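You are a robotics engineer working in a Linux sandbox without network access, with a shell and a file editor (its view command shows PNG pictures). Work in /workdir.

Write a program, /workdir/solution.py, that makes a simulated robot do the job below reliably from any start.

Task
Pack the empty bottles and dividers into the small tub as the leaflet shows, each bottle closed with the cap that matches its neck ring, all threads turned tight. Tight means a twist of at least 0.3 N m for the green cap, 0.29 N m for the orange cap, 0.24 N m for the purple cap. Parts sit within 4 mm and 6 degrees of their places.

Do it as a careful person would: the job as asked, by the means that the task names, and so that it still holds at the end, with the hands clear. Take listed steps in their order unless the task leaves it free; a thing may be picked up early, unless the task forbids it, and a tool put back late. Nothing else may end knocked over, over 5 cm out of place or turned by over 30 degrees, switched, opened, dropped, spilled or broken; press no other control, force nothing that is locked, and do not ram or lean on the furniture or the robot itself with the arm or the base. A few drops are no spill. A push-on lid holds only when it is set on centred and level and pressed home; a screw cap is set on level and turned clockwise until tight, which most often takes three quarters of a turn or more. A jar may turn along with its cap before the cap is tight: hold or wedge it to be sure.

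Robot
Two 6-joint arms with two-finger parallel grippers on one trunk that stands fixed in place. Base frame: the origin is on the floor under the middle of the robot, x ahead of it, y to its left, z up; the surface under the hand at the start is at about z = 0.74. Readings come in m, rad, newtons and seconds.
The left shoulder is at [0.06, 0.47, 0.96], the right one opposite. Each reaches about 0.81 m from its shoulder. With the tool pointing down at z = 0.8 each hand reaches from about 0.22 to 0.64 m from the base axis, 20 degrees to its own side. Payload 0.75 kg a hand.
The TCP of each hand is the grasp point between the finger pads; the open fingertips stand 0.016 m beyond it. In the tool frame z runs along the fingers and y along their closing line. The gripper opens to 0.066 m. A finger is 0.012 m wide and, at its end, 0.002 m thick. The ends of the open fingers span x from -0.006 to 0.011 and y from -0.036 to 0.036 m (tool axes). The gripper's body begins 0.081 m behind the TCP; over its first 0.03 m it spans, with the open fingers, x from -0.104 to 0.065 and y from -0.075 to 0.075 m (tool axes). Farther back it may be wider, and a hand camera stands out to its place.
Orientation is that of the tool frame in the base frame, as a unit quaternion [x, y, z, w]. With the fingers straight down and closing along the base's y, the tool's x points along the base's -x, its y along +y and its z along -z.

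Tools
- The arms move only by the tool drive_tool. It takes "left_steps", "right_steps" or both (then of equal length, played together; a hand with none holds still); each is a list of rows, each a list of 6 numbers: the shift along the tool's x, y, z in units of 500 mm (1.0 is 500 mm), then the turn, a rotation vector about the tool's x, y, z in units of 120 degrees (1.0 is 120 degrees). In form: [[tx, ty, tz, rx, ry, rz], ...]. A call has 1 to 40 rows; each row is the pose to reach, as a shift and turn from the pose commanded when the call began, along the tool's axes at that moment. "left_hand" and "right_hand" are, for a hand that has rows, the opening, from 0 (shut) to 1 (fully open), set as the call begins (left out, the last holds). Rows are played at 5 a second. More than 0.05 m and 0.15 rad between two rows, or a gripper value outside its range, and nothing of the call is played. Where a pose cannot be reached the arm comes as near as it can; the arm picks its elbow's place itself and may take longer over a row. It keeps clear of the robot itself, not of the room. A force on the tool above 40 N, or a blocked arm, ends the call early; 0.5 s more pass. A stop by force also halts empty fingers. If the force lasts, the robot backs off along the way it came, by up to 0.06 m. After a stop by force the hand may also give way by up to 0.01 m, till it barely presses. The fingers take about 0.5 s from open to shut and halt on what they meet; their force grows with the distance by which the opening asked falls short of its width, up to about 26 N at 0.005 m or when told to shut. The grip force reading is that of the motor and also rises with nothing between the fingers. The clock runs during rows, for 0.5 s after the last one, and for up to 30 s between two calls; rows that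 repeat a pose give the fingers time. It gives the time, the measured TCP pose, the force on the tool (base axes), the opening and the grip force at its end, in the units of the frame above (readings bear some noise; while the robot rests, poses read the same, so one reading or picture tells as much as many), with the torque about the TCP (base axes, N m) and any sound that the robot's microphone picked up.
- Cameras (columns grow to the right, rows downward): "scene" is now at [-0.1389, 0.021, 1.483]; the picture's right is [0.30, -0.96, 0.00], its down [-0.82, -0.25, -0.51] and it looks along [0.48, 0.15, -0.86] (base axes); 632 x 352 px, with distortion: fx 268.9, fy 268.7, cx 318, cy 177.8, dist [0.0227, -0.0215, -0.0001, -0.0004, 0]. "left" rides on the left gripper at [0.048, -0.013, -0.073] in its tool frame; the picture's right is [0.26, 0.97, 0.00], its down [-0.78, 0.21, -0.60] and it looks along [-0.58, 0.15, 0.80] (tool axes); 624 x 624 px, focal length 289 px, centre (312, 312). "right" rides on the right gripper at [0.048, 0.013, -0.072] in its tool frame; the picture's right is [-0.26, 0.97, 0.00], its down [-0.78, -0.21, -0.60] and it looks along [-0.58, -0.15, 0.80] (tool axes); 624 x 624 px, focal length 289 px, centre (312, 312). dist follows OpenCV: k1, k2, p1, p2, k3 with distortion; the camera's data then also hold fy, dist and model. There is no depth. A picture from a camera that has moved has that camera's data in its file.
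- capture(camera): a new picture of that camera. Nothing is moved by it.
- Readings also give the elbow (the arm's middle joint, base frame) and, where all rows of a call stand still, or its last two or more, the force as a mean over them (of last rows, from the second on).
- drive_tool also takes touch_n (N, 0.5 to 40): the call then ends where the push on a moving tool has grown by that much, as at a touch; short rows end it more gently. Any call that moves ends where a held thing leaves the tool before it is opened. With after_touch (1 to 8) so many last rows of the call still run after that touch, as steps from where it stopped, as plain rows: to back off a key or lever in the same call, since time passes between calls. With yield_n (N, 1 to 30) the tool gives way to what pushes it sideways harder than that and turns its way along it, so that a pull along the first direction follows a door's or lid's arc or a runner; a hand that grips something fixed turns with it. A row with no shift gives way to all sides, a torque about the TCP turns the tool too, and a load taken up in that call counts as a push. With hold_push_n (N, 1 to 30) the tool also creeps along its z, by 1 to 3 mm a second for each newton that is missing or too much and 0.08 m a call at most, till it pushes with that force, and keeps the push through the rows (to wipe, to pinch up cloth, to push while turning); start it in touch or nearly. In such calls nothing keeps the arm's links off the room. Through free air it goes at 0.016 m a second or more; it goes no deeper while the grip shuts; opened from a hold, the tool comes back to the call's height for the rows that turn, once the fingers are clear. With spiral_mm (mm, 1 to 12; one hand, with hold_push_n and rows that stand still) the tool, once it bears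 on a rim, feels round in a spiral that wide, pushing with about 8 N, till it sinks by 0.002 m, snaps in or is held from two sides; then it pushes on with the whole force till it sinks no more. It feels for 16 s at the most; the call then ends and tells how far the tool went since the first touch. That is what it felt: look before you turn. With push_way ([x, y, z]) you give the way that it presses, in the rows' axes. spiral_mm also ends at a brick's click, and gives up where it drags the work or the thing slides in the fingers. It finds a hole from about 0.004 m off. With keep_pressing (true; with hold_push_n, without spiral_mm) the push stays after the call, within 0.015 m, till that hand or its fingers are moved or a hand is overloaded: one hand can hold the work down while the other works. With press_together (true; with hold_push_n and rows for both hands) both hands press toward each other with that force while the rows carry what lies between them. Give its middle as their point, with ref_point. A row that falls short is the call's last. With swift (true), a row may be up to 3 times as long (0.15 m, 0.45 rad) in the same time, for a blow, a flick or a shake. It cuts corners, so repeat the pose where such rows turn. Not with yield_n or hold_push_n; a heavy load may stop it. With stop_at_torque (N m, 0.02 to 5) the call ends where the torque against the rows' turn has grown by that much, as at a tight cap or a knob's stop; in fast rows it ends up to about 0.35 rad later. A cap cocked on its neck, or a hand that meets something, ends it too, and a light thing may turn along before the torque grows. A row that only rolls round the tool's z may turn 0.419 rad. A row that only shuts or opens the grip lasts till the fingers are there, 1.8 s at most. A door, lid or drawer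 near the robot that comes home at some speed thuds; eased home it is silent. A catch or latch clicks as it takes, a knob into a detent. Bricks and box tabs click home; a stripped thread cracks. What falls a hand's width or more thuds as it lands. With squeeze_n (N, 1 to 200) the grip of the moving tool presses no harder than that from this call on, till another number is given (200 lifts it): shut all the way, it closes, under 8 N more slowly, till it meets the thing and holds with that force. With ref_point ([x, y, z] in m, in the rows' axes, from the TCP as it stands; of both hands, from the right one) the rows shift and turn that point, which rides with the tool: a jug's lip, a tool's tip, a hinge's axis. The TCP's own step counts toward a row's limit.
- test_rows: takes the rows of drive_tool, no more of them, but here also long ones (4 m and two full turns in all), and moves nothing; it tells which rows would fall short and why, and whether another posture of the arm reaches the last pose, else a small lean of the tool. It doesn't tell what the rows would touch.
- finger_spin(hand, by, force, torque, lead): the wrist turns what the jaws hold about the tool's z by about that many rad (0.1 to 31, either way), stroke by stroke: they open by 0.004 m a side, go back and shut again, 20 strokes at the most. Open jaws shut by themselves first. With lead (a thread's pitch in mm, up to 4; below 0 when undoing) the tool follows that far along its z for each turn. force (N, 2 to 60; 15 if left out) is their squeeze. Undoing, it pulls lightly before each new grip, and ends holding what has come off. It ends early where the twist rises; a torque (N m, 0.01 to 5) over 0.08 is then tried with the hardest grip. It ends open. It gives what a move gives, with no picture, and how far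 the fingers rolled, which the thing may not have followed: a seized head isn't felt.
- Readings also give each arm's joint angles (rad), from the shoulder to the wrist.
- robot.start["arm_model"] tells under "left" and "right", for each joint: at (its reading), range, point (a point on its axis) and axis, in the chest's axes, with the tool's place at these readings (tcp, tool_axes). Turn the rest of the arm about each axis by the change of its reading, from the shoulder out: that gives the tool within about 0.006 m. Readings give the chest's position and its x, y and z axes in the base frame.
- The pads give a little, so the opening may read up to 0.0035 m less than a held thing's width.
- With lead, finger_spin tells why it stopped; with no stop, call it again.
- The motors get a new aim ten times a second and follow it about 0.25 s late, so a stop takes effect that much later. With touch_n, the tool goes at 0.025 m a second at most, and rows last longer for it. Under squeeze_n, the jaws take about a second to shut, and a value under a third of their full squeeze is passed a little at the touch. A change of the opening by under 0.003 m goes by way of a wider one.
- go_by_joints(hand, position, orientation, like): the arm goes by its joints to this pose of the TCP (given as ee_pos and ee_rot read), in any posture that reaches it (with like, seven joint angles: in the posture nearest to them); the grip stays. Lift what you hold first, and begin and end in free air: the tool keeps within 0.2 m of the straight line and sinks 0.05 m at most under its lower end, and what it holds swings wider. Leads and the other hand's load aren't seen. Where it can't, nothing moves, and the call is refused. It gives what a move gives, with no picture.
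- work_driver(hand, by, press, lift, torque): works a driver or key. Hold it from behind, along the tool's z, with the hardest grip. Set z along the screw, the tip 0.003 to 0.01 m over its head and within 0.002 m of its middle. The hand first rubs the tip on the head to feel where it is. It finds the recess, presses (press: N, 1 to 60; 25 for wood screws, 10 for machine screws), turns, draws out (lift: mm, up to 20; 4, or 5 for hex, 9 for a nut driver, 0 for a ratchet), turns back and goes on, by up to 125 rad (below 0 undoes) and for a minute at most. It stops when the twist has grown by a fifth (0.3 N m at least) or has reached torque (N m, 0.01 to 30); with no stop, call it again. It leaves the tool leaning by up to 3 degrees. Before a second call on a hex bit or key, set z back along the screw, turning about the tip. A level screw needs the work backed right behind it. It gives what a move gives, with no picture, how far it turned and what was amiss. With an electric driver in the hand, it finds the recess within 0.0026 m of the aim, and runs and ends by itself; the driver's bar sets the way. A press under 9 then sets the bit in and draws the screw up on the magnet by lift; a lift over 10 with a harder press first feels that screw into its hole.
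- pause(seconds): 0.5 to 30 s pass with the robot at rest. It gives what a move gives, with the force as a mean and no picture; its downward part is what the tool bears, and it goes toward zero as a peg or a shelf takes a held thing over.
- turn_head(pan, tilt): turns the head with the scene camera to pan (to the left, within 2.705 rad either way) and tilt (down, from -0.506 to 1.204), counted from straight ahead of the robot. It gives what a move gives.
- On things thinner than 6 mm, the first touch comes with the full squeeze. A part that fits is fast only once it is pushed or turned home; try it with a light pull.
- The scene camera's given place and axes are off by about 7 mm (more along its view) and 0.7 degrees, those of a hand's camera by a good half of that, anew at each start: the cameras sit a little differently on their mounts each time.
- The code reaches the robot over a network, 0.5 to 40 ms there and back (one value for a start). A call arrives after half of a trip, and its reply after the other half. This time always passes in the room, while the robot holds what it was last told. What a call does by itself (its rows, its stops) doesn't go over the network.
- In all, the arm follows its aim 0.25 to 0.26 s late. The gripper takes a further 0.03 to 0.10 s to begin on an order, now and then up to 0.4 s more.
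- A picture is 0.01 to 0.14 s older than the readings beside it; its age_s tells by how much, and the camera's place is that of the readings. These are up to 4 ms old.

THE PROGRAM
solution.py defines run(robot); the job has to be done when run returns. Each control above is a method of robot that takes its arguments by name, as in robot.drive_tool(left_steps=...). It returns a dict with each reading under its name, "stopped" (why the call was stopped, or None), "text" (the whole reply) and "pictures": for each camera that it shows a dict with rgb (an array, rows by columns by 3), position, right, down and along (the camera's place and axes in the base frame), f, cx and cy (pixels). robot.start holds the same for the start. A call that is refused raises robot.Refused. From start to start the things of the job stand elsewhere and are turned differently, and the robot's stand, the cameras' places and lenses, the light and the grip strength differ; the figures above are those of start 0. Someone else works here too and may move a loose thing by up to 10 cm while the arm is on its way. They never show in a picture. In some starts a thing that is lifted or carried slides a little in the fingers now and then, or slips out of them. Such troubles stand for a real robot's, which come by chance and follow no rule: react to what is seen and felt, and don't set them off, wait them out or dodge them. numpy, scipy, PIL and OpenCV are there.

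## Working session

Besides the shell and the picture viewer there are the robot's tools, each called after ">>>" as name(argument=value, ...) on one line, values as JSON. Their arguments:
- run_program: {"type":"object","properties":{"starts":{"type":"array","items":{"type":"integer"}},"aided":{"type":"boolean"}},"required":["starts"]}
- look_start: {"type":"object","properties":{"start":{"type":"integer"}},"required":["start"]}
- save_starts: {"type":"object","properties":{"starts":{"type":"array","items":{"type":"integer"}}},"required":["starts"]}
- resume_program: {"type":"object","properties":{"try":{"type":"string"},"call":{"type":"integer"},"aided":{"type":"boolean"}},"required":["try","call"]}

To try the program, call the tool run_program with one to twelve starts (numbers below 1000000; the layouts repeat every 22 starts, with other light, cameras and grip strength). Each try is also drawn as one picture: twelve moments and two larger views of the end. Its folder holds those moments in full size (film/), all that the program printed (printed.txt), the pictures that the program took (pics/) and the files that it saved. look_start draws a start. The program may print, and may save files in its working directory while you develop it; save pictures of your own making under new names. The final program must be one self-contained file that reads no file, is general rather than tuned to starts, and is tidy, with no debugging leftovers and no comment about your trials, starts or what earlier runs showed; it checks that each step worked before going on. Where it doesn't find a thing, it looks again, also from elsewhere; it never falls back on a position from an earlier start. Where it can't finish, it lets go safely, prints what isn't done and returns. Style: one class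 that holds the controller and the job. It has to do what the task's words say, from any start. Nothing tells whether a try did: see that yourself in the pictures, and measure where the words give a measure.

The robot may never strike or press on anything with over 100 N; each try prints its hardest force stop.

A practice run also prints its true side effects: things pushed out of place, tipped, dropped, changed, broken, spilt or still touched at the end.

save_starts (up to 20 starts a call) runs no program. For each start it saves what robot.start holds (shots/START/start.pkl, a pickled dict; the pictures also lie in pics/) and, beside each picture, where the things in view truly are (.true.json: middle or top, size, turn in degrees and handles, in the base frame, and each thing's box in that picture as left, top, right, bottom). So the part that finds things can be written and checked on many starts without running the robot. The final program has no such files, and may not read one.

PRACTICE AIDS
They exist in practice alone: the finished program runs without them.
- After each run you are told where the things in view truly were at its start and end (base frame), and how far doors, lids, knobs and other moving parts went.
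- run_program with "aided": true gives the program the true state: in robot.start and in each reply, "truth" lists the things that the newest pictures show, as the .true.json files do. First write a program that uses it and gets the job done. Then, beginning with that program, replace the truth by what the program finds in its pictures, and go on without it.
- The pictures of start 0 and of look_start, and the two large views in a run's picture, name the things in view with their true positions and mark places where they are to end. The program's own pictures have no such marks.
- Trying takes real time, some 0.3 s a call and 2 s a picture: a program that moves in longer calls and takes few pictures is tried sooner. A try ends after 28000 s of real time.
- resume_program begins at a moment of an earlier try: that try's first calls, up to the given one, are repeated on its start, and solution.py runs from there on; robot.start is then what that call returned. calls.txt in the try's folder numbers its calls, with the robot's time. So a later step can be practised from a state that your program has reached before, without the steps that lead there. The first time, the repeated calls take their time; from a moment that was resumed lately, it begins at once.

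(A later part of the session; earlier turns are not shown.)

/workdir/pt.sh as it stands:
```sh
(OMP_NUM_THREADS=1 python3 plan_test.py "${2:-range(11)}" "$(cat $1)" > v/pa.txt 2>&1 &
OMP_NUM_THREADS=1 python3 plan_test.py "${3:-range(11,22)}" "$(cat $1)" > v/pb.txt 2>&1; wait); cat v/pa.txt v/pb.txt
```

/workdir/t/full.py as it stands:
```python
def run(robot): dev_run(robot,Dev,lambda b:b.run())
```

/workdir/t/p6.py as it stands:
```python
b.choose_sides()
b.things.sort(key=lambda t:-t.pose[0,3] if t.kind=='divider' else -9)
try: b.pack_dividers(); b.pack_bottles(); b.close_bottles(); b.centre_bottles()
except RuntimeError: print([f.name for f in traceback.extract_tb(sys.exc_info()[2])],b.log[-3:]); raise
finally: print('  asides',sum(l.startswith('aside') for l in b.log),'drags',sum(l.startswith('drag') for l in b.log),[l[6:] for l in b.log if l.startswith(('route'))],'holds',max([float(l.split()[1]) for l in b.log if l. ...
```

```bash
cd /workdir; grep -v "lower" runs/025_start9/out.txt | cut -c1-210 | sed -n 20,135p
```

```text
[73 t=159.0] spot bottle purple k25 0.6146 [-1.5 -2.5 0.0 0.0 0.0 6.4] | err [-4.5 -2.2 -1.0] tilt 90
[73 t=159.0] aside cap green [0.3033 -0.2609 0] [0.306 -0.46 -1.571] 5.701
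[76 t=163.6] spot cap green k26 0.8889 [-2.085 -0.8573 0 0 0 0] | err [-2.778 -1.776 0] tilt 0
[79 t=168.7] take right cap green width 0.0301 miss [0.1801 -0.05102 -0.2942 0.9058 1.328 1.853]
[82 t=173.4] held cap green k27 0 0 [0.8235] [-0.4 0.3 0.9 4.0 27.6 0.0] | err [-4.2 -2.1 -2.2] tilt 0
[87 t=181.2] spot cap green k28 0.8889 [0.894 2.226 0 0 0 0] | err [-3.8 -1.9 0.0] tilt 0
[87 t=181.2] aside cap orange [0.2941 -0.1193 0] [0.546 -0.505 -1.571] 6.627
[89 t=185.4] spot cap orange k29 0.8889 [-1.305 -0.1492 0 0 0 0] | err [-2.238 -1.477 0] tilt 0
[94 t=193.1] take right cap orange width 0.0297 miss [-0.7771 0.3868 0.8445 1.768 0.758 1.551]
[98 t=199.9] held cap orange k30 0 0 [0.8235] [-0.0 0.2 0.7 -0.5 3.3 -0.0] | err [-4.3 -2.8 -2.3] tilt 0
[103 t=207.8] spot cap orange k31 0.8889 [-0.5817 -2.252 0 0 0 0] | err [-4.3 -2.4 0.0] tilt 0
[103 t=207.8] station [0.5731 0.02325 0.1608] [0.385 -0.175 0.4538] 787.6 0.293
[103 t=207.8] drag right 15 15 [0.5731 0.02325 0.1608] [0.385 -0.175 0.4538] 5.354
[105 t=211.9] spot tub small k32 0.9412 [2.044 0.1467 0 0 0 0.01905] | err [1.109 -1.279 0] tilt 0 yaw 0.2154
[108 t=216.8] pinch 0.0025 [-0.1 0.2 0.4 2.0 -1.4 -4.1]
[112 t=227.2] spot tub small k33 0.9434 [-0.1 -0.3 0.0 0.0 0.0 -3.8] | err [-0.8302 0.2832 0] tilt 0 yaw -0.1767
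[112 t=227.2] station [0.3862 -0.1747 0.4507] [0.385 -0.175 0.4538] 0.056 0.003083
[112 t=227.2] divider right 5.564 1.725 0.005701
[114 t=230.6] spot divider long k34 0.717 [1.263 -0.2384 0 0 0 -2.349] | err [-0.5549 -2.939 0] tilt 0
[118 t=236.9] take right divider long width 0.0028 miss [1.0 0.6 -2.1 -1.0 -1.2 -5.1]
[123 t=247.9] spot tub small k36 0.967 [-2.6 -1.3 0.0 0.0 0.0 3.9] | err [-2.618 -2.064 0] tilt 0 yaw 0.045
[123 t=247.9] held divider long k36 0 0 [0.9247 0.9741] [-3.2 0.6 -1.2 9.5 5.4 1.1] | err [-2.406 -1.302 0.5232] tilt 0 in tub [6.1 2.5 183.5] true [5.3 1.8 183.0]
[124 t=249.8] hover divider long k36 0.02822 [0.1178 -0.3771 -0.4821 0.1318 0.178 2.317] | err [-1.866 -1.876 0.4821] tilt 0 in tub [0.1 0.4 156.5] true [-0.9 0.4 156.0]
[126 t=249.8] spot tub small k38 0.9625 [0.00468 0.2218 0 0 0 -2.058] | err [-2.833 -2.058 0] tilt 0 yaw -0.02403
[126 t=249.8] held divider long k38 0 0 [0.8925 0.963] [-0.1 0.1 -0.7 0.2 -1.1 -5.2] | err [-2.078 -2 1.095] tilt 0 in tub [-0.2 0.1 157.1] true [-0.9 0.4 156.0]
[130 t=255.4] hover divider long k38 0.001103 [-0.0748 -0.3171 0.5041 -1.096 -0.7744 3.077] | err [-2.769 -1.736 1.496] tilt 1 in tub [0.2 0.2 155.5] true [0.0 0.0 154.0]
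[141 t=270.6] sits divider long k40 [0.6159 0.9754] [2.006 0.536 0.4687] | err [-0.1524 -1.977 0.4687] tilt 0 in tub [2.0 -0.4 52.5] true [-0.5 1.3 52.0]
[141 t=270.6] divider right 2.895 0.3915 0.005976
[145 t=281.0] spot divider short k41 0.9057 [0.03452 -1.332 0 0 0 -0.1302] | err [-1.396 -1.1 0] tilt 0
[150 t=288.6] take right divider short width 0.0028 miss [0.3 -0.3 0.8 -2.8 2.4 5.8]
[158 t=303.6] spot tub small k43 0.9429 [1.403 -0.2991 0 0 0 -0.3802] | err [-1.767 -1.167 0] tilt 0 yaw -0.009193
[158 t=303.6] held divider short k43 0 0 [0.9 0.9333] [0.5 1.4 -1.4 1.3 -3.2 3.4] | err [-1.217 -1.693 -0.04404] tilt 0 in tub [31.9 0.5 187.0] true [31.7 1.2 187.0]
[162 t=309.5] hover divider short k43 0.03097 [0.3 0.2 0.4 -1.2 -0.4 -3.6] | err [-1.722 -2.059 0.5539] tilt 0 in tub [32.2 -0.1 155.6] true [32.6 0.8 155.0]
[164 t=309.5] spot tub small k45 0.9417 [0.4981 0.1248 0 0 0 0.03714] | err [-1.305 -0.7618 0] tilt 0 yaw 0.001253
[164 t=309.5] held divider short k45 0 0 [0.8485 0.9417] [-0.09873 0.06372 -0.2268 0.1086 0.2604 1.448] | err [-1.579 -2.201 0.7063] tilt 0 in tub [31.8 -0.4 155.7] true [32.6 0.8 155.0]
[165 t=311.1] hover divider short k45 0.0009212 [-0.3842 0.1822 0.4208 -1.358 1.118 -0.04569] | err [-1.721 -1.75 0.5791] tilt 0 in tub [32.8 -0.4 155.6] true [33.5 0.3 155.0]
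[175 t=324.8] sits divider short k47 [0.7034 0.9389] [-0.6987 1.254 1.176] | err [-3.7 -0.2 1.2] tilt 0 in tub [32.5 1.4 53.2] true [33.1 -0.6 52.0]
[175 t=324.8] divider right 0.8839 0.454 0.0605
[179 t=335.4] spot divider short k48 0.9444 [-0.3564 -0.5229 0 0 0 -1.33] | err [-0.6151 -0.7642 0] tilt 0
[182 t=340.3] take right divider short width 0.0028 miss [0.2 0.3 -0.1 1.1 3.3 0.4]
[187 t=350.4] spot tub small k50 0.9722 [-0.6836 -0.6365 0 0 0 -0.5449] | err [-2.602 -2.804 0] tilt 0 yaw 0.2584
[187 t=350.4] held divider short k50 0 0 [0.9082 0.9725] [-0.2 -0.1 -2.3 6.3 -11.6 1.4] | err [-2.893 -2.009 0.8045] tilt 0 in tub [-32.6 0.2 183.8] true [-32.6 -0.8 183.0]
[194 t=360.4] hover divider short k50 0.02781 [-1.1 -0.3 -1.0 -4.9 4.3 -1.8] | err [-3.8 -2.1 1.0] tilt 1 in tub [-31.7 -0.3 157.0] true [-30.8 -1.6 156.0]
[196 t=360.4] spot tub small k52 0.9714 [-0.02758 0.1864 0 0 0 1.134] | err [-2.623 -2.615 0] tilt 0 yaw 0.2982
[196 t=360.4] held divider short k52 0 0 [0.8866 0.9712] [0.2824 0.3411 -0.1265 -1.672 -0.1484 -0.9955] | err [-3.6 -1.7 1.2] tilt 1 in tub [-31.5 -0.2 157.2] true [-30.8 -1.6 156.0]
[197 t=361.9] hover divider short k52 0.001916 [-0.4 -0.3 -0.6 -3.5 2.6 -3.5] | err [-2.444 -1.828 1.575] tilt 1 in tub [-32.3 0.0 156.6] true [-32.6 -0.8 155.0]
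[206 t=374.6] sits divider short k54 [0.7417 0.9732] [-0.9972 0.5733 0.1052] | err [-3.13 -2.182 0.1052] tilt 0 in tub [-33.2 1.0 52.1] true [-33.1 0.6 52.0]
[206 t=374.6] checkpoint dividers call 206 cpu 33.46
[206 t=374.6] aside bottle green [0.5074 0.2198 0.01367] [0.446 0.235 3.142] 3.025
[210 t=383.7] spot bottle green k55 0.7089 [1.0 0.4 0.0 0.0 0.0 9.5] | err [1.434 -1.856 -1] tilt 90
[214 t=390.0] take left bottle green width 0.0504 miss [0.5766 0.2675 0.02681 0.9459 -0.4757 -1.237]
[218 t=399.1] held bottle green k56 0 0 [0.5441] [0.0 1.3 0.7 -0.0 4.2 3.0] | err [-4.3 -2.2 -2.4] tilt 90
[223 t=406.8] spot bottle green k57 0.6228 [-5.3 -1.3 0.0 0.0 0.0 3.2] | err [0.3398 -1.715 -1] tilt 90
[228 t=414.3] spot bottle green k58 0.6726 [6.0 -3.1 0.0 0.0 0.0 -6.9] | err [-5.7 1.3 -1.0] tilt 90
[234 t=423.3] take left bottle green width 0.0207 miss [0.6 -0.9 0.6 -3.3 -4.1 2.7]
[240 t=435.6] spot tub small k60 0.9341 [0.948 2.714 0 0 0 -0.09893] | err [-3.3 0.6 0.0] tilt 0 yaw 0.3848
[240 t=435.6] held bottle green k60 0 0 [0.6747 0.9355] [-1.2 -0.9 -1.1 7.0 -5.3 12.3] | err [-3.5 1.6 6.2] tilt 2 in tub [-65.1 108.1 222.2] true [-65.9 106.7 216.0]
[241 t=437.9] hover bottle green k60 0.07793 [0.2 0.3 -1.7 1.1 3.7 3.4] | err [-3.6 0.7 6.7] tilt 1 in tub [-65.7 32.7 209.7] true [-65.6 32.0 203.0]
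[243 t=437.9] spot tub small k62 0.94 [0.2101 -0.9324 0 0 0 -2.998] | err [-2.611 -0.1284 0] tilt 0 yaw 0.2
[243 t=437.9] held bottle green k62 0 0 [0.6654 0.9362] [-1.8 0.6 1.4 2.1 -3.2 3.7] | err [-3.8 0.5 4.4] tilt 1 in tub [-66.7 33.4 207.4] true [-65.6 32.0 203.0]
[250 t=447.6] hover bottle green k62 0.001444 [-1.136 0.9552 -0.2869 2.899 2.831 0.2403] | err [-3.2 0.8 4.3] tilt 1 in tub [-64.7 31.6 208.3] true [-64.3 30.2 204.0]
[258 t=458.5] sits bottle green k64 [0.6471 0.9583] [3.2 -3.7 -1.9] | err [-1.062 -2.556 -1.86] tilt 0 in tub [-63.9 27.9 96.1] true [-64.3 30.2 98.0]
[258 t=458.5] aside bottle green [0.519 -0.3536 -0.01012] [0.646 -0.475 2.793] 3.809
[264 t=468.3] spot bottle green k65 0.6413 [-1.834 -2.109 0 0 0 2.82] | err [-3.9 -2.7 -1.0] tilt 90
[268 t=474.8] take right bottle green width 0.0504 miss [-0.9 0.4 -0.4 0.3 4.3 0.6]
[272 t=483.5] held bottle green k66 0 0 [0.6162] [-1.4 -1.1 1.0 -0.6 -7.4 2.3] | err [-4.8 -1.5 -3.0] tilt 90
[277 t=491.2] spot bottle green k67 0.6663 [-2.094 0.2084 0 0 0 0.5791] | err [-2.104 -1.912 -1] tilt 90
[280 t=498.1] spot bottle green k68 0.7249 [1.239 0.2687 0 0 0 1.238] | err [-3.4 -1.7 -1.0] tilt 90
[283 t=503.1] take right bottle green width 0.0207 miss [0.2 -0.5 -0.1 -3.8 -0.9 4.3]
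[289 t=516.3] spot tub small k70 0.9571 [-1.3 -3.4 0.0 0.0 0.0 1.7] | err [-2.0 -3.8 0.0] tilt 0 yaw 0.4849
[289 t=516.3] held bottle green k70 0 0 [0.7868 0.9429] [1.0 0.8 -2.7 6.7 -8.6 18.4] | err [-2.293 -2.937 2.467] tilt 1 in tub [-63.9 -108.8 225.5] true [-63.3 -109.3 223.0]
[290 t=518.5] hover bottle green k70 0.07912 [-0.3 0.4 -0.2 -2.8 3.8 3.7] | err [-2.425 -2.977 2.227] tilt 1 in tub [-65.5 -33.2 208.2] true [-65.4 -33.7 206.0]
[292 t=518.5] spot tub small k72 0.9615 [0.4235 0.4496 0 0 0 -3.089] | err [-2.402 -2.455 0] tilt 0 yaw 0.3027
[292 t=518.5] held bottle green k72 0 0 [0.7204 0.962] [-2.9 -0.9 2.3 -1.8 0.7 -5.2] | err [-3.3 -2.0 -1.3] tilt 1 in tub [-65.8 -32.7 204.7] true [-65.4 -33.7 206.0]
[293 t=520.2] hover bottle green k72 0.003282 [1.1 0.4 -0.2 -3.2 -0.1 -5.3] | err [-3.9 -2.4 -0.8] tilt 1 in tub [-66.5 -32.8 208.2] true [-65.4 -33.7 209.0]
[301 t=531.2] sits bottle green k74 [0.7157 0.9444] [2.0 -4.5 1.3] | err [-1.5 -7.0 1.3] tilt 0 in tub [-65.4 -37.5 99.3] true [-64.1 -33.3 98.0]
[305 t=540.6] spot bottle orange k75 0.6978 [0.7 -3.6 0.0 0.0 0.0 11.3] | err [0.9173 -0.4172 -1] tilt 90
[310 t=548.3] take left bottle orange width 0.0207 miss [-0.272 0.4579 -0.4578 -0.3626 -2.223 0.7533]
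[316 t=560.8] spot tub small k77 0.8261 [0.6472 0.6938 0 0 0 0.9751] | err [-2.247 -1.392 0] tilt 0 yaw 0.4368
[316 t=560.8] held bottle orange k77 0 0 [0.6194 0.75] [-5.4 1.1 2.3 2.8 -12.7 7.6] | err [-4.0 -1.1 -3.5] tilt 1 in tub [0.0 107.7 217.5] true [-0.2 106.9 221.0]
[320 t=567.1] hover bottle orange k77 0.07656 [-0.3 0.0 -1.0 1.9 -0.5 -3.4] | err [-4.1 -1.1 -4.0] tilt 1 in tub [0.3 32.6 209.0] true [1.0 31.8 213.0]
[322 t=567.1] spot tub small k79 0.8889 [0.6019 -0.8484 0 0 0 -2.458] | err [-1.834 -1.926 0] tilt 0 yaw 0.4707
[322 t=567.1] held bottle orange k79 0 0 [0.648 0.8113] [-0.2 -0.3 0.9 3.1 -15.2 8.8] | err [-2.9 -0.4 -4.5] tilt 1 in tub [1.3 32.6 208.5] true [1.0 31.8 213.0]
[324 t=570.2] hover bottle orange k79 0.002689 [0.7 -0.5 1.3 0.3 -5.5 -0.8] | err [-3.3 -0.5 -4.3] tilt 2 in tub [0.0 33.2 206.7] true [0.1 32.2 211.0]
[334 t=583.5] sits bottle orange k81 [0.6176 0.8939] [-0.3 -6.3 -1.7] | err [-1.9 -5.2 -1.7] tilt 0 in tub [-3.1 27.1 96.3] true [-1.6 30.8 98.0]
[338 t=593.9] spot bottle orange k82 0.6778 [0.8 1.3 0.0 0.0 0.0 -10.7] | err [-2.6 -3.5 -1.0] tilt 90
[343 t=601.8] take right bottle orange width 0.0207 miss [-0.1 1.7 0.5 3.7 0.9 0.5]
[348 t=614.5] spot tub small k84 0.9516 [-1.161 -1.851 0 0 0 -2.249] | err [-2.2 -3.2 0.0] tilt 0 yaw 0.3666
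[348 t=614.5] held bottle orange k84 0 0 [0.8064 0.9508] [0.3 -0.9 -0.6 -9.2 -15.0 -25.0] | err [-3.4 -1.3 0.8] tilt 1 in tub [2.8 -108.6 222.8] true [3.8 -110.9 222.0]
[349 t=616.8] hover bottle orange k84 0.07895 [-1.2 0.2 0.3 -0.7 6.0 -2.1] | err [-3.08 -1.799 0.7075] tilt 0 in tub [0.5 -33.2 207.7] true [0.8 -34.9 207.0]
[351 t=616.8] spot tub small k86 0.96 [-0.2 1.2 0.0 0.0 0.0 -4.5] | err [-2.914 -2.307 0] tilt 0 yaw 0.1493
[351 t=616.8] held bottle orange k86 0 0 [0.7942 0.96] [-1.0 0.3 -0.0 2.4 -7.3 7.6] | err [-2.967 -2.844 -0.1869] tilt 0 in tub [0.9 -35.3 206.8] true [0.8 -34.9 207.0]
[352 t=618.4] hover bottle orange k86 0.00388 [-0.4 -0.6 -0.4 -5.8 5.2 0.1] | err [-3.125 -2.695 -0.5865] tilt 1 in tub [-0.1 -32.5 208.4] true [-0.1 -32.2 209.0]
[360 t=629.4] sits bottle orange k88 [0.7353 0.9605] [2.5 -6.9 1.1] | err [0.6 -5.4 1.1] tilt 0 in tub [-0.8 -39.9 99.1] true [-2.8 -35.4 98.0]
[360 t=629.4] aside bottle purple [0.5332 0.3225 0.01058] [0.466 0.295 3.142] 1.797
[364 t=638.5] spot bottle purple k89 0.6593 [0.3 0.5 0.0 0.0 0.0 5.6] | err [-0.5155 -2.998 -1] tilt 90
[367 t=643.5] take left bottle purple width 0.0504 miss [0.5717 -0.616 -1.333 -3.029 -2.276 0.7004]
[371 t=652.2] held bottle purple k90 0 0 [0.5376] [2.1 1.0 -0.5 -0.1 -15.4 5.3] | err [1.011 -2.337 -1.809] tilt 90
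[376 t=660.1] spot bottle purple k91 0.5991 [-3.1 0.2 0.0 0.0 0.0 16.9] | err [2.074 -1.17 -1] tilt 90
[381 t=667.3] spot bottle purple k92 0.6553 [5.5 -3.1 0.0 0.0 0.0 10.8] | err [-3.5 1.8 -1.0] tilt 90
[386 t=675.0] take left bottle purple width 0.0207 miss [-0.9 0.5 0.7 -3.5 -1.5 3.6]
[394 t=691.4] spot tub small k94 0.8571 [-0.2 1.7 0.0 0.0 0.0 4.9] | err [-4.2 -0.8 0.0] tilt 0 yaw 0.4016
[394 t=691.4] held bottle purple k94 0 0 [0.6041 0.8413] [0.2 -0.0 -1.4 7.2 -7.0 12.5] | err [-3.2 -0.4 5.2] tilt 1 in tub [68.3 106.8 224.2] true [66.9 107.5 219.0]
[395 t=693.6] hover bottle purple k94 0.07667 [0.5117 0.7729 -0.0738 2.175 -2.699 0.5898] | err [-3.3 -0.8 5.1] tilt 0 in tub [64.7 32.2 208.1] true [64.1 33.3 203.0]
[397 t=693.6] spot tub small k96 0.8909 [0.02429 -1.039 0 0 0 -0.763] | err [-3.4 -1.3 0.0] tilt 0 yaw 0.3817
[397 t=693.6] held bottle purple k96 0 0 [0.6887 0.9107] [-5.3 -0.2 3.7 0.6 -16.9 0.5] | err [-3.3 0.0 -1.3] tilt 0 in tub [65.2 33.6 201.7] true [64.1 33.3 203.0]
[399 t=696.6] hover bottle purple k96 0.006756 [0.1927 -1.13 1.005 -0.6611 2.107 -2.104] | err [-3.2 0.2 -1.0] tilt 1 in tub [65.3 33.7 207.0] true [64.1 33.3 208.0]
[407 t=707.7] sits bottle purple k98 [0.5784 0.96] [3.3 -10.5 -1.1] | err [-1.1 -8.4 -1.1] tilt 0 in tub [63.5 21.8 96.9] true [63.7 30.1 98.0]
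[413 t=718.3] spot bottle purple k99 0.7274 [0.5 0.2 0.0 0.0 0.0 14.5] | err [-4.9 -2.6 -1.0] tilt 90
[416 t=723.2] take right bottle purple width 0.0207 miss [-0.9 0.2 0.1 0.9 -3.9 -3.8]
[422 t=736.9] spot tub small k101 0.9 [1.0 -3.6 0.0 0.0 0.0 1.7] | err [-2.0 -3.8 0.0] tilt 0 yaw 0.3106
[422 t=736.9] held bottle purple k101 0 0 [0.7607 0.9032] [0.6 0.8 -1.1 -0.6 -9.5 -1.6] | err [-1.857 -3.09 2.198] tilt 0 in tub [65.2 -106.0 225.2] true [65.0 -106.2 223.0]
[423 t=739.1] hover bottle purple k101 0.07643 [0.9 0.1 0.0 -3.7 -1.5 -3.4] | err [-2.124 -2.628 1.971] tilt 1 in tub [64.3 -32.6 208.0] true [63.8 -33.4 206.0]
[425 t=739.1] spot tub small k103 0.9302 [-0.4 2.1 0.0 0.0 0.0 -4.2] | err [-3.6 -2.1 0.0] tilt 0 yaw 0.01132
[425 t=739.1] held bottle purple k103 0 0 [0.7874 0.9302] [-1.7 -1.4 1.5 -1.4 -4.6 -3.9] | err [-3.3 -2.7 -0.2] tilt 1 in tub [64.6 -34.3 205.8] true [63.8 -33.4 206.0]
[426 t=740.9] hover bottle purple k103 0.002775 [-0.4084 0.2044 0.3704 -1.078 1.295 -1.431] | err [-3.168 -3.184 -0.3705] tilt 1 in tub [65.3 -33.0 207.6] true [64.7 -31.6 208.0]
```

```bash
cd /workdir && ls && wc -l src/*
```

```text
b2.py
base.py
boxfit.py
build.py
crop.py
design.py
e1.py
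e10.py
e2.py
e3.py
e4.py
e5.py
e6.py
e7.py
e8.py
e9.py
g1.py
g2.py
g3.py
g4.py
g5.py
g6.py
g7.py
g8.py
g9.py
k001.jpg
k001.png
k002.jpg
k002.png
k003.jpg
k003.png
k004.jpg
k004.png
k005.jpg
k005.png
k006.jpg
k006.png
k007.jpg
k007.png
k008.jpg
k008.png
k009.jpg
k009.png
k010.jpg
k010.png
k011.jpg
k011.png
k012.jpg
k012.png
k013.jpg
k013.png
k014.jpg
k014.png
k015.jpg
k015.png
k016.jpg
k016.png
k017.jpg
k017.png
k018.jpg
k018.png
k019.jpg
k019.png
k020.jpg
k020.png
k021.jpg
k021.png
k022.jpg
k022.png
kin.py
lay.py
lib.py
mont.py
pics
plan_test.py
pt.sh
pv.py
runs
sfm.py
sfm0.pkl
sfm9.pkl
shots
solution.py
src
start0
t
tr.py
v
   176 src/a_geometry.py
   150 src/b_things.py
   224 src/c_pictures.py
    80 src/d_search.py
    37 src/k_class.py
   250 src/m_motion.py
   287 src/n_seeing.py
   225 src/p_handling.py
   159 src/q_tub.py
    33 src/r_dividers.py
    29 src/s_bottles.py
   152 src/t_caps.py
   108 src/u_finish.py
    70 src/z_dev.py
     2 src/z_run.py
  1982 total
```

```bash
cd /workdir && cat src/a_geometry.py src/b_things.py
```

```text
"""Packs dividers and bottles into the tub in the leaflet's order, then screws the caps on tight."""
import contextlib
import itertools
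from types import SimpleNamespace

import cv2
import numpy as np
from scipy import ndimage, sparse
from scipy.sparse import csgraph
from scipy.spatial.transform import Rotation

norm, rad = np.linalg.norm, np.radians
X, Y, Z = np.eye(3)

# ---- The robot ----
SIDE = {'left': 1, 'right': -1}
OTHER = {'left': 'right', 'right': 'left'}
SHOULDER = {hand: np.array([0.06, 0.47 * side, 0.96]) for hand, side in SIDE.items()}
UPPER_ARM, FOREARM, WRIST_TO_TCP = np.array([0.0595, 0, 0.3]), 0.3, 0.1998
JOINT_LOW = np.array([-3.054, -1.815, 0.035, -3.054, -1.8326, -3.054])
JOINT_HIGH = np.array([3.054, 1.2217, 3.1067, 3.054, 2.199, 3.054])
REACH = 0.583  # farther from the shoulder, the wrist is too near the stretched arm
FULL_OPENING = 0.066
ARM_SPREAD = np.repeat([0.025, 0.025, 0.0008, 0.005], 3)  # how far joint readings and camera mounts may be off
CAMERA_SPREAD = np.repeat([0.001, 0.004], 3)  # and what then remains unknown of a camera's pose


def turn(axis, angle):
    """Poses (4 x 4, batched like angle) that turn about axis 0, 1 or 2."""
    angle = np.asarray(angle, float)
    pose = np.tile(np.eye(4), angle.shape + (1, 1))
    i, j = (axis + 1) % 3, (axis + 2) % 3
    pose[..., i, i] = pose[..., j, j] = np.cos(angle)
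    pose[..., j, i] = np.sin(angle)
    pose[..., i, j] = -np.sin(angle)
    return pose


def shift(x=0.0, y=0.0, z=0.0):
    """Poses that shift; the three parts may be arrays."""
    step = np.stack(np.broadcast_arrays(x, y, z), -1)
    pose = np.tile(np.eye(4), step.shape[:-1] + (1, 1))
    pose[..., :3, 3] = step
    return pose


def flat(x, y, yaw, z=0.0):
    """Level poses at a place and heading."""
    return shift(x, y, z) @ turn(2, yaw)


def tool(yaw, pitch=0.0, roll=0.0):
    """Tool attitudes: straight down at pitch 0, else leaning so that the fingers point toward yaw."""
    return turn(2, yaw) @ turn(1, np.pi - np.asarray(pitch)) @ turn(2, roll)


def invert(pose):
    return np.linalg.inv(pose)


def carry(pose, points):
    """Points (n x 3) moved by one pose or by a batch of poses."""
    return points @ np.swapaxes(pose[..., :3, :3], -1, -2) + pose[..., None, :3, 3]


def twist(step):
    """The pose for a shift and a rotation vector."""
    pose = shift(*step[:3])
    pose[:3, :3] = Rotation.from_rotvec(step[3:]).as_matrix()
    return pose


def untwist(pose):
    return np.concatenate([pose[..., :3, 3], Rotation.from_matrix(pose[..., :3, :3]).as_rotvec()], -1)


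def between(start, end, count):
    """Poses along the straight way from start (left out) to end."""
    step = untwist(invert(start) @ end)
    return np.array([start @ twist(step * k / count) for k in range(1, count + 1)])


def wrap(angle, period=2 * np.pi):
    return (angle + period / 2) % period - period / 2


def heading(vector):
    return np.arctan2(vector[..., 1], vector[..., 0])


def grid(*values):
    """All combinations of the values, as one flat array for each."""
    return [axis.ravel() for axis in np.meshgrid(*values, indexing='ij')]


def links(hand, joints):
    """The poses of elbow, wrist and tool."""
    sign, q = -SIDE[hand], np.moveaxis(np.asarray(joints), -1, 0)
    elbow = shift(*SHOULDER[hand]) @ turn(2, sign * q[0]) @ turn(1, q[1]) @ shift(*UPPER_ARM) @ turn(1, q[2])
    wrist = elbow @ shift(z=FOREARM) @ turn(2, sign * q[3]) @ turn(1, q[4])
    return elbow, wrist, wrist @ turn(2, sign * q[5]) @ shift(z=WRIST_TO_TCP)


def forward(hand, joints):
    return links(hand, joints)[2]


def inverse(hand, pose):
    """Joint angles for both postures of the wrist (first axis), and the wrist's distance from the shoulder."""
    sign = -SIDE[hand]
    wrist = pose[..., :3, 3] - WRIST_TO_TCP * pose[..., :3, 2] - SHOULDER[hand]
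    span, upper, kink = norm(wrist, axis=-1), norm(UPPER_ARM), np.arctan2(UPPER_ARM[0], UPPER_ARM[2])
    bend = np.arccos(np.clip((span ** 2 - upper ** 2 - FOREARM ** 2) / (2 * upper * FOREARM), -1, 1))
    waist = heading(wrist)
    shoulder = (np.arctan2(norm(wrist[..., :2], axis=-1), wrist[..., 2]) - kink
                - np.arctan2(FOREARM * np.sin(bend), upper + FOREARM * np.cos(bend)))
    rest = turn(1, -shoulder - bend - kink) @ turn(2, -waist) @ pose
    return np.array([np.stack([sign * waist, shoulder, bend + kink,
                               sign * np.arctan2(flip * rest[..., 1, 2], flip * rest[..., 0, 2]),
                               flip * np.arccos(np.clip(rest[..., 2, 2], -1, 1)),
                               sign * np.arctan2(flip * rest[..., 2, 1], -flip * rest[..., 2, 0])], -1)
                     for flip in (1, -1)]), span


def nearest_joints(hand, pose, like):
    options = inverse(hand, pose)[0]
    options = np.where(abs(options - like) > np.pi, like + wrap(options - like), options)
    return options[abs(options - like).sum(1).argmin()]


def lag(hand, joints, way):
    """How far the soft joints rest from their command after moving each its way (-1, 0 or 1)."""
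    elbow, wrist, tip = links(hand, joints)
    out = turn(2, -SIDE[hand] * joints[0])[:3, 0]
    load = out @ (8.2 * elbow[:3, 3] + 11.4 * wrist[:3, 3] - 19.6 * SHOULDER[hand] + 0.7 * tip[:3, 2])
    droop = 0.7 * np.cross(tip[:3, 2], -Z)
    sag = [0, 3 + 3.1 * load, 6.5, -15 * SIDE[hand] * droop @ elbow[:3, 2], 8 * droop @ wrist[:3, 1], 0]
    friction = [3, 8 + 1.75 * abs(load), 7.5, 3, 5, 3]
    return 0.001 * (np.array(sag) - way * np.array(friction))


def hand_balls(opening):
    """Balls (x, y, z, radius, in the tool frame) that outline the gripper."""
    depth = np.linspace(0.015, -0.069, 9)
    known = [-0.07, -0.055, -0.04, -0.02, 0.0, 0.015]
    back, front, inner, outer = (np.interp(depth, known, values) / 1000 for values in (
        [-19, -27, -23, -14, -6, -2], [19, 28, 22, 14, 11, 7], [9, 8, 6, 4, 1, 0], [28, 29, 27, 19, 10, 2]))
    fingers = [np.c_[x, side * (opening / 2 + y), depth, 0 * depth] for side in (1, -1)
               for x, y in ((back, inner), (front, inner), (back, outer), (front, outer), ((back + front) / 2, outer))]
    rail = [[0, y, -0.09, 0.015] for y in np.linspace(-0.063, 0.063, 7)]
    cameras = [[x, y, z, size] for y in (-0.012, 0.012)
               for x, z, size in ((0.048, -0.081, 0.013), (-0.085, -0.11, 0.022), (-0.055, -0.115, 0.022))]
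    wrist = [[0, 0, z, 0.036] for z in (-0.115, -0.155, -0.2)]
    return np.vstack(fingers + [rail, cameras, wrist])


def block(pose, half, radius=0.0):
    """A solid: a box with its upright edges grown by radius (a cylinder, where it has no width)."""
    return invert(pose), np.array(half, float), radius


def rod(start, end, radius):
    along = (end - start) / norm(end - start)
    pose = shift(*(start + end) / 2) @ turn(2, heading(along)) @ turn(1, np.arccos(np.clip(along[2], -1, 1)))
    return block(pose, [0, 0, norm(end - start) / 2], radius)


def gap(points, solids):
    """The distance from each point to the nearest solid, below zero inside of one."""
    least = np.full(points.shape[:-1], np.inf)
    for to_local, half, radius in solids:
        x, y, z = np.moveaxis(abs(points @ to_local[:3, :3].T + to_local[:3, 3]) - half, -1, 0)
        side = np.hypot(np.maximum(x, 0), np.maximum(y, 0)) + np.minimum(np.maximum(x, y), 0) - radius
        outside = np.hypot(np.maximum(side, 0), np.maximum(z, 0))
        least = np.minimum(least, outside + np.minimum(np.maximum(side, z), 0))
    return least
# ---- The things ----
TABLE = 0.74
RIM, FLOOR = 0.09, 0.004  # heights on the tub
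TUB_HALF = np.array([0.103, 0.0705])
WALL = np.array([0.0975, 0.065])  # middle of the tub's walls
CELL = np.array([0.0652, 0.0326])
RIB = 0.0326
DIVIDER_LENGTH, DIVIDER_HEIGHT = {'long': 0.189, 'short': 0.124}, 0.096
RACK_PITCH, RACK_FLOOR = 0.0355, 0.008
BOTTLE_HALF, BOTTLE_RADIUS = 0.094, 0.027  # a bottle's x runs from its middle to its neck
CAP_RADIUS, CAP_HEIGHT = 0.0155, 0.015
LEAFLET_HALF = 0.21
COLUMNS = ('green', 'orange', 'purple')  # the leaflet's order, from one end of the tub to the other
TIGHT = {'green': 0.30, 'orange': 0.29, 'purple': 0.24}
HELD = {  # how far a thing may be off in the fingers, along and about its own axes
    'divider': np.array([0.003, 0.001, 0.003, 0.008, 0.035, 0.008]), 'bottle': np.array([0.003, 0.0015, 0.005, 0, 0.05, 0.015]),
    'cap': np.array([0.003, 0.001, 0.002, 0.01, 0.04, 0])}
SETTLED = np.array([0.003, 0.003, 0, 0, 0, 0.02])  # and the tub, since it was last seen
PADDLE_HEIGHT, PADDLE_WIDTH, PADDLE_PLAY = 0.155, 0.034, 0.35  # of the fingers among the necks
UPRIGHT = turn(1, -np.pi / 2)


def make(kind, sort, place, pose=None):
    """A thing; place is a word for where it is."""
    return SimpleNamespace(kind=kind, sort=sort, place=place, pose=pose, twist=0.0)


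def resting(kind, place):
    """The pose of a thing that lies at this place (x, y, yaw) on the table."""
    return flat(*place, TABLE + {'bottle': BOTTLE_RADIUS, 'cap': CAP_HEIGHT / 2}.get(kind, 0))


def cell(colour, row):
    """Where the middle of a bottle belongs, in the tub's frame."""
    return shift((COLUMNS.index(colour) - 1) * CELL[0], row * CELL[1], FLOOR + BOTTLE_HALF)


def mouth(bottle):
    return (bottle.pose @ [BOTTLE_HALF, 0, 0, 1])[:3]


def freedom(thing, slide, spin):
    """How far, along and about its own axes, a thing that rests on something may be off."""
    if thing.kind == 'bottle' and thing.pose[2, 0] > 0.7:
        return np.array([0, slide, slide, 0, 0, 0])
    return np.array([slide, slide, 0, 0, 0, spin * (thing.kind != 'cap')])


def solids_of(thing):
    pose = thing.pose
    if thing.kind == 'leaflet':
        return [block(pose @ turn(1, 0.2) @ shift(0.1, 0, 0.18), [0.1, LEAFLET_HALF, 0.2])]
    if thing.kind == 'tub':
        return [block(pose @ shift(*(side * (WALL + 0.002) * axis), RIM / 2), [*np.where(axis, 0.004, TUB_HALF), RIM / 2])
                for side in (1, -1) for axis in np.eye(2)]
    if thing.kind == 'divider':
        return [block(pose, [DIVIDER_LENGTH[thing.sort] / 2, 0.003, DIVIDER_HEIGHT / 2])]
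    if thing.kind == 'rack':
        return [block(pose @ shift(z=0.012), [0.036, 0.052, 0.012])]
    if thing.kind == 'cap':
        return [block(pose, [0, 0, CAP_HEIGHT / 2], CAP_RADIUS)]
    return [rod(*carry(pose, np.outer(ends, X)), radius)
            for ends, radius in (((-0.094, 0.045), 0.028), ((0.045, 0.06), 0.023), ((0.06, 0.094), 0.015))]


def balls_of(thing):
    """Balls (x, y, z, radius, in its own frame) that outline a thing."""
    if thing.kind == 'divider':
        half = DIVIDER_LENGTH[thing.sort] / 2
        return np.array([[x, 0, z, 0.003] for x in np.linspace(-half, half, 11) for z in (-0.045, 0, 0.045)])
    if thing.kind == 'rack':
        return np.array([[x, y, 0.012, 0.012] for x in np.linspace(-0.026, 0.026, 4) for y in np.linspace(-0.042, 0.042, 5)])
    if thing.kind == 'cap':
        return np.array([[0.009 * np.cos(a), 0.009 * np.sin(a), 0, 0.007] for a in np.arange(6) * np.pi / 3])
    return np.array([[x, 0, 0, 0.028] for x in np.linspace(-0.068, 0.035, 6)] + [[0.06, 0, 0, 0.018], [0.08, 0, 0, 0.015]])


def placed_balls(thing, pose):
    balls = balls_of(thing)
    return np.c_[carry(pose, balls[:, :3]), balls[:, 3]]


def tub_room(places, balls):
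    """For places of the tub (x, y, yaw), the room to the nearest of the balls, seen from above."""
    room, cos, sin = np.full(places.shape[:-1], 1.0), np.cos(places[..., 2]), np.sin(places[..., 2])
    for x, y, _, radius in balls:
        dx, dy = x - places[..., 0], y - places[..., 1]
        a, b = abs(cos * dx + sin * dy) - TUB_HALF[0] - 0.004, abs(cos * dy - sin * dx) - TUB_HALF[1]
        room = np.minimum(room, np.hypot(np.maximum(a, 0), np.maximum(b, 0)) + np.minimum(np.maximum(a, b), 0) - radius)
    return room


def place_of(pose):
    """x, y and yaw of a level pose."""
    return np.array([pose[0, 3], pose[1, 3], heading(pose[:3, 0])])


def above(poses, *heights):
    """Paths (n x steps) that pass each of the poses at these heights over it."""
    return shift(z=np.array(heights)) @ poses[:, None]


def distance(pose, other):
    """How far two poses are apart; a turn counts by what it does at 0.1 m."""
    return norm(untwist(invert(pose) @ other) * [1, 1, 1, 0.1, 0.1, 0.1])


# ---- Grasps ----
def grasps_of(poses, cost, opening, width, rise):
    """Tool poses in a thing's frame (sorts x variants; the variants of a sort hold it alike) and their cost;
    the opening to come with, the least and most width when it is held, and how far it is lifted."""
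    return SimpleNamespace(poses=poses, cost=cost, opening=opening, width=width, rise=rise)


def body_grasps():
    along, pitch, roll = grid([-0.04, -0.005], rad([-45, -30, -15, 0, 15, 30, 45]), [0, np.pi])
    poses, lean = shift(along) @ tool(0, pitch, roll) @ shift(z=-0.003), rad([0, -10, 10, -20, 20])
    cost = ((pitch / 0.5) ** 2 + 15 * abs(along) + 2 * (roll > 0))[:, None] + (lean / 0.2) ** 2
    return grasps_of(turn(0, lean) @ poses[:, None], cost, FULL_OPENING, (0.045, 0.06), 0.09)


def neck_grasps():
    pitch, lean = rad([[30], [20], [40]]), rad([0, -15, 15, -30, 30])
    cost = 20 * (pitch - rad(30)) ** 2 + (lean / 0.3) ** 2
    return grasps_of(turn(0, lean) @ shift(0.086) @ tool(np.pi, pitch), cost, 0.046, (0.017, 0.027), 0.13)


def cap_grasps(pitches):
    pitch, yaw = np.meshgrid(rad(pitches), rad(np.arange(0, 360, 15)), indexing='ij')
    poses = shift(z=0.004) @ tool(yaw, pitch) @ shift(-0.002 * np.sin(pitch), 0, -0.009)
    return grasps_of(poses, (rad(pitches) / 0.6) ** 2, 0.046, (0.026, 0.034), 0.09)


def divider_grasps(places, rise):
    """Pinches of the top edge at these places along it."""
    along, pitch, roll = grid(places, rad(np.arange(-50, 51, 10)), [0, np.pi])
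    poses = shift(along, 0, DIVIDER_HEIGHT / 2 - 0.016) @ tool(0, pitch, roll) @ shift(z=-0.012)
    return grasps_of(poses[:, None], (pitch / 0.6) ** 2, 0.02, (0.001, 0.006), rise)


def wall_grasps():
    """Pinches of the tub's wall at its rim."""
    poses, cost = [], []
    for quarter in range(4):
        depth = WALL[1 - quarter % 2]
        along, pitch, roll = grid([-0.04, 0.04] if quarter % 2 else [-0.066, 0, 0.066],
                                  rad([-50, -35, -20, 0, 20, 35, 50]), [0, np.pi])
        poses.append(turn(2, quarter * np.pi / 2) @ shift(along, depth, RIM - 0.009) @ tool(0, pitch, roll) @ shift(z=-0.007))
        cost.append((pitch / 0.5) ** 2 + 400 * (along ** 2 + depth ** 2))
    return grasps_of(np.vstack(poses), np.concatenate(cost), 0.024, (0.001, 0.012), 0)
```

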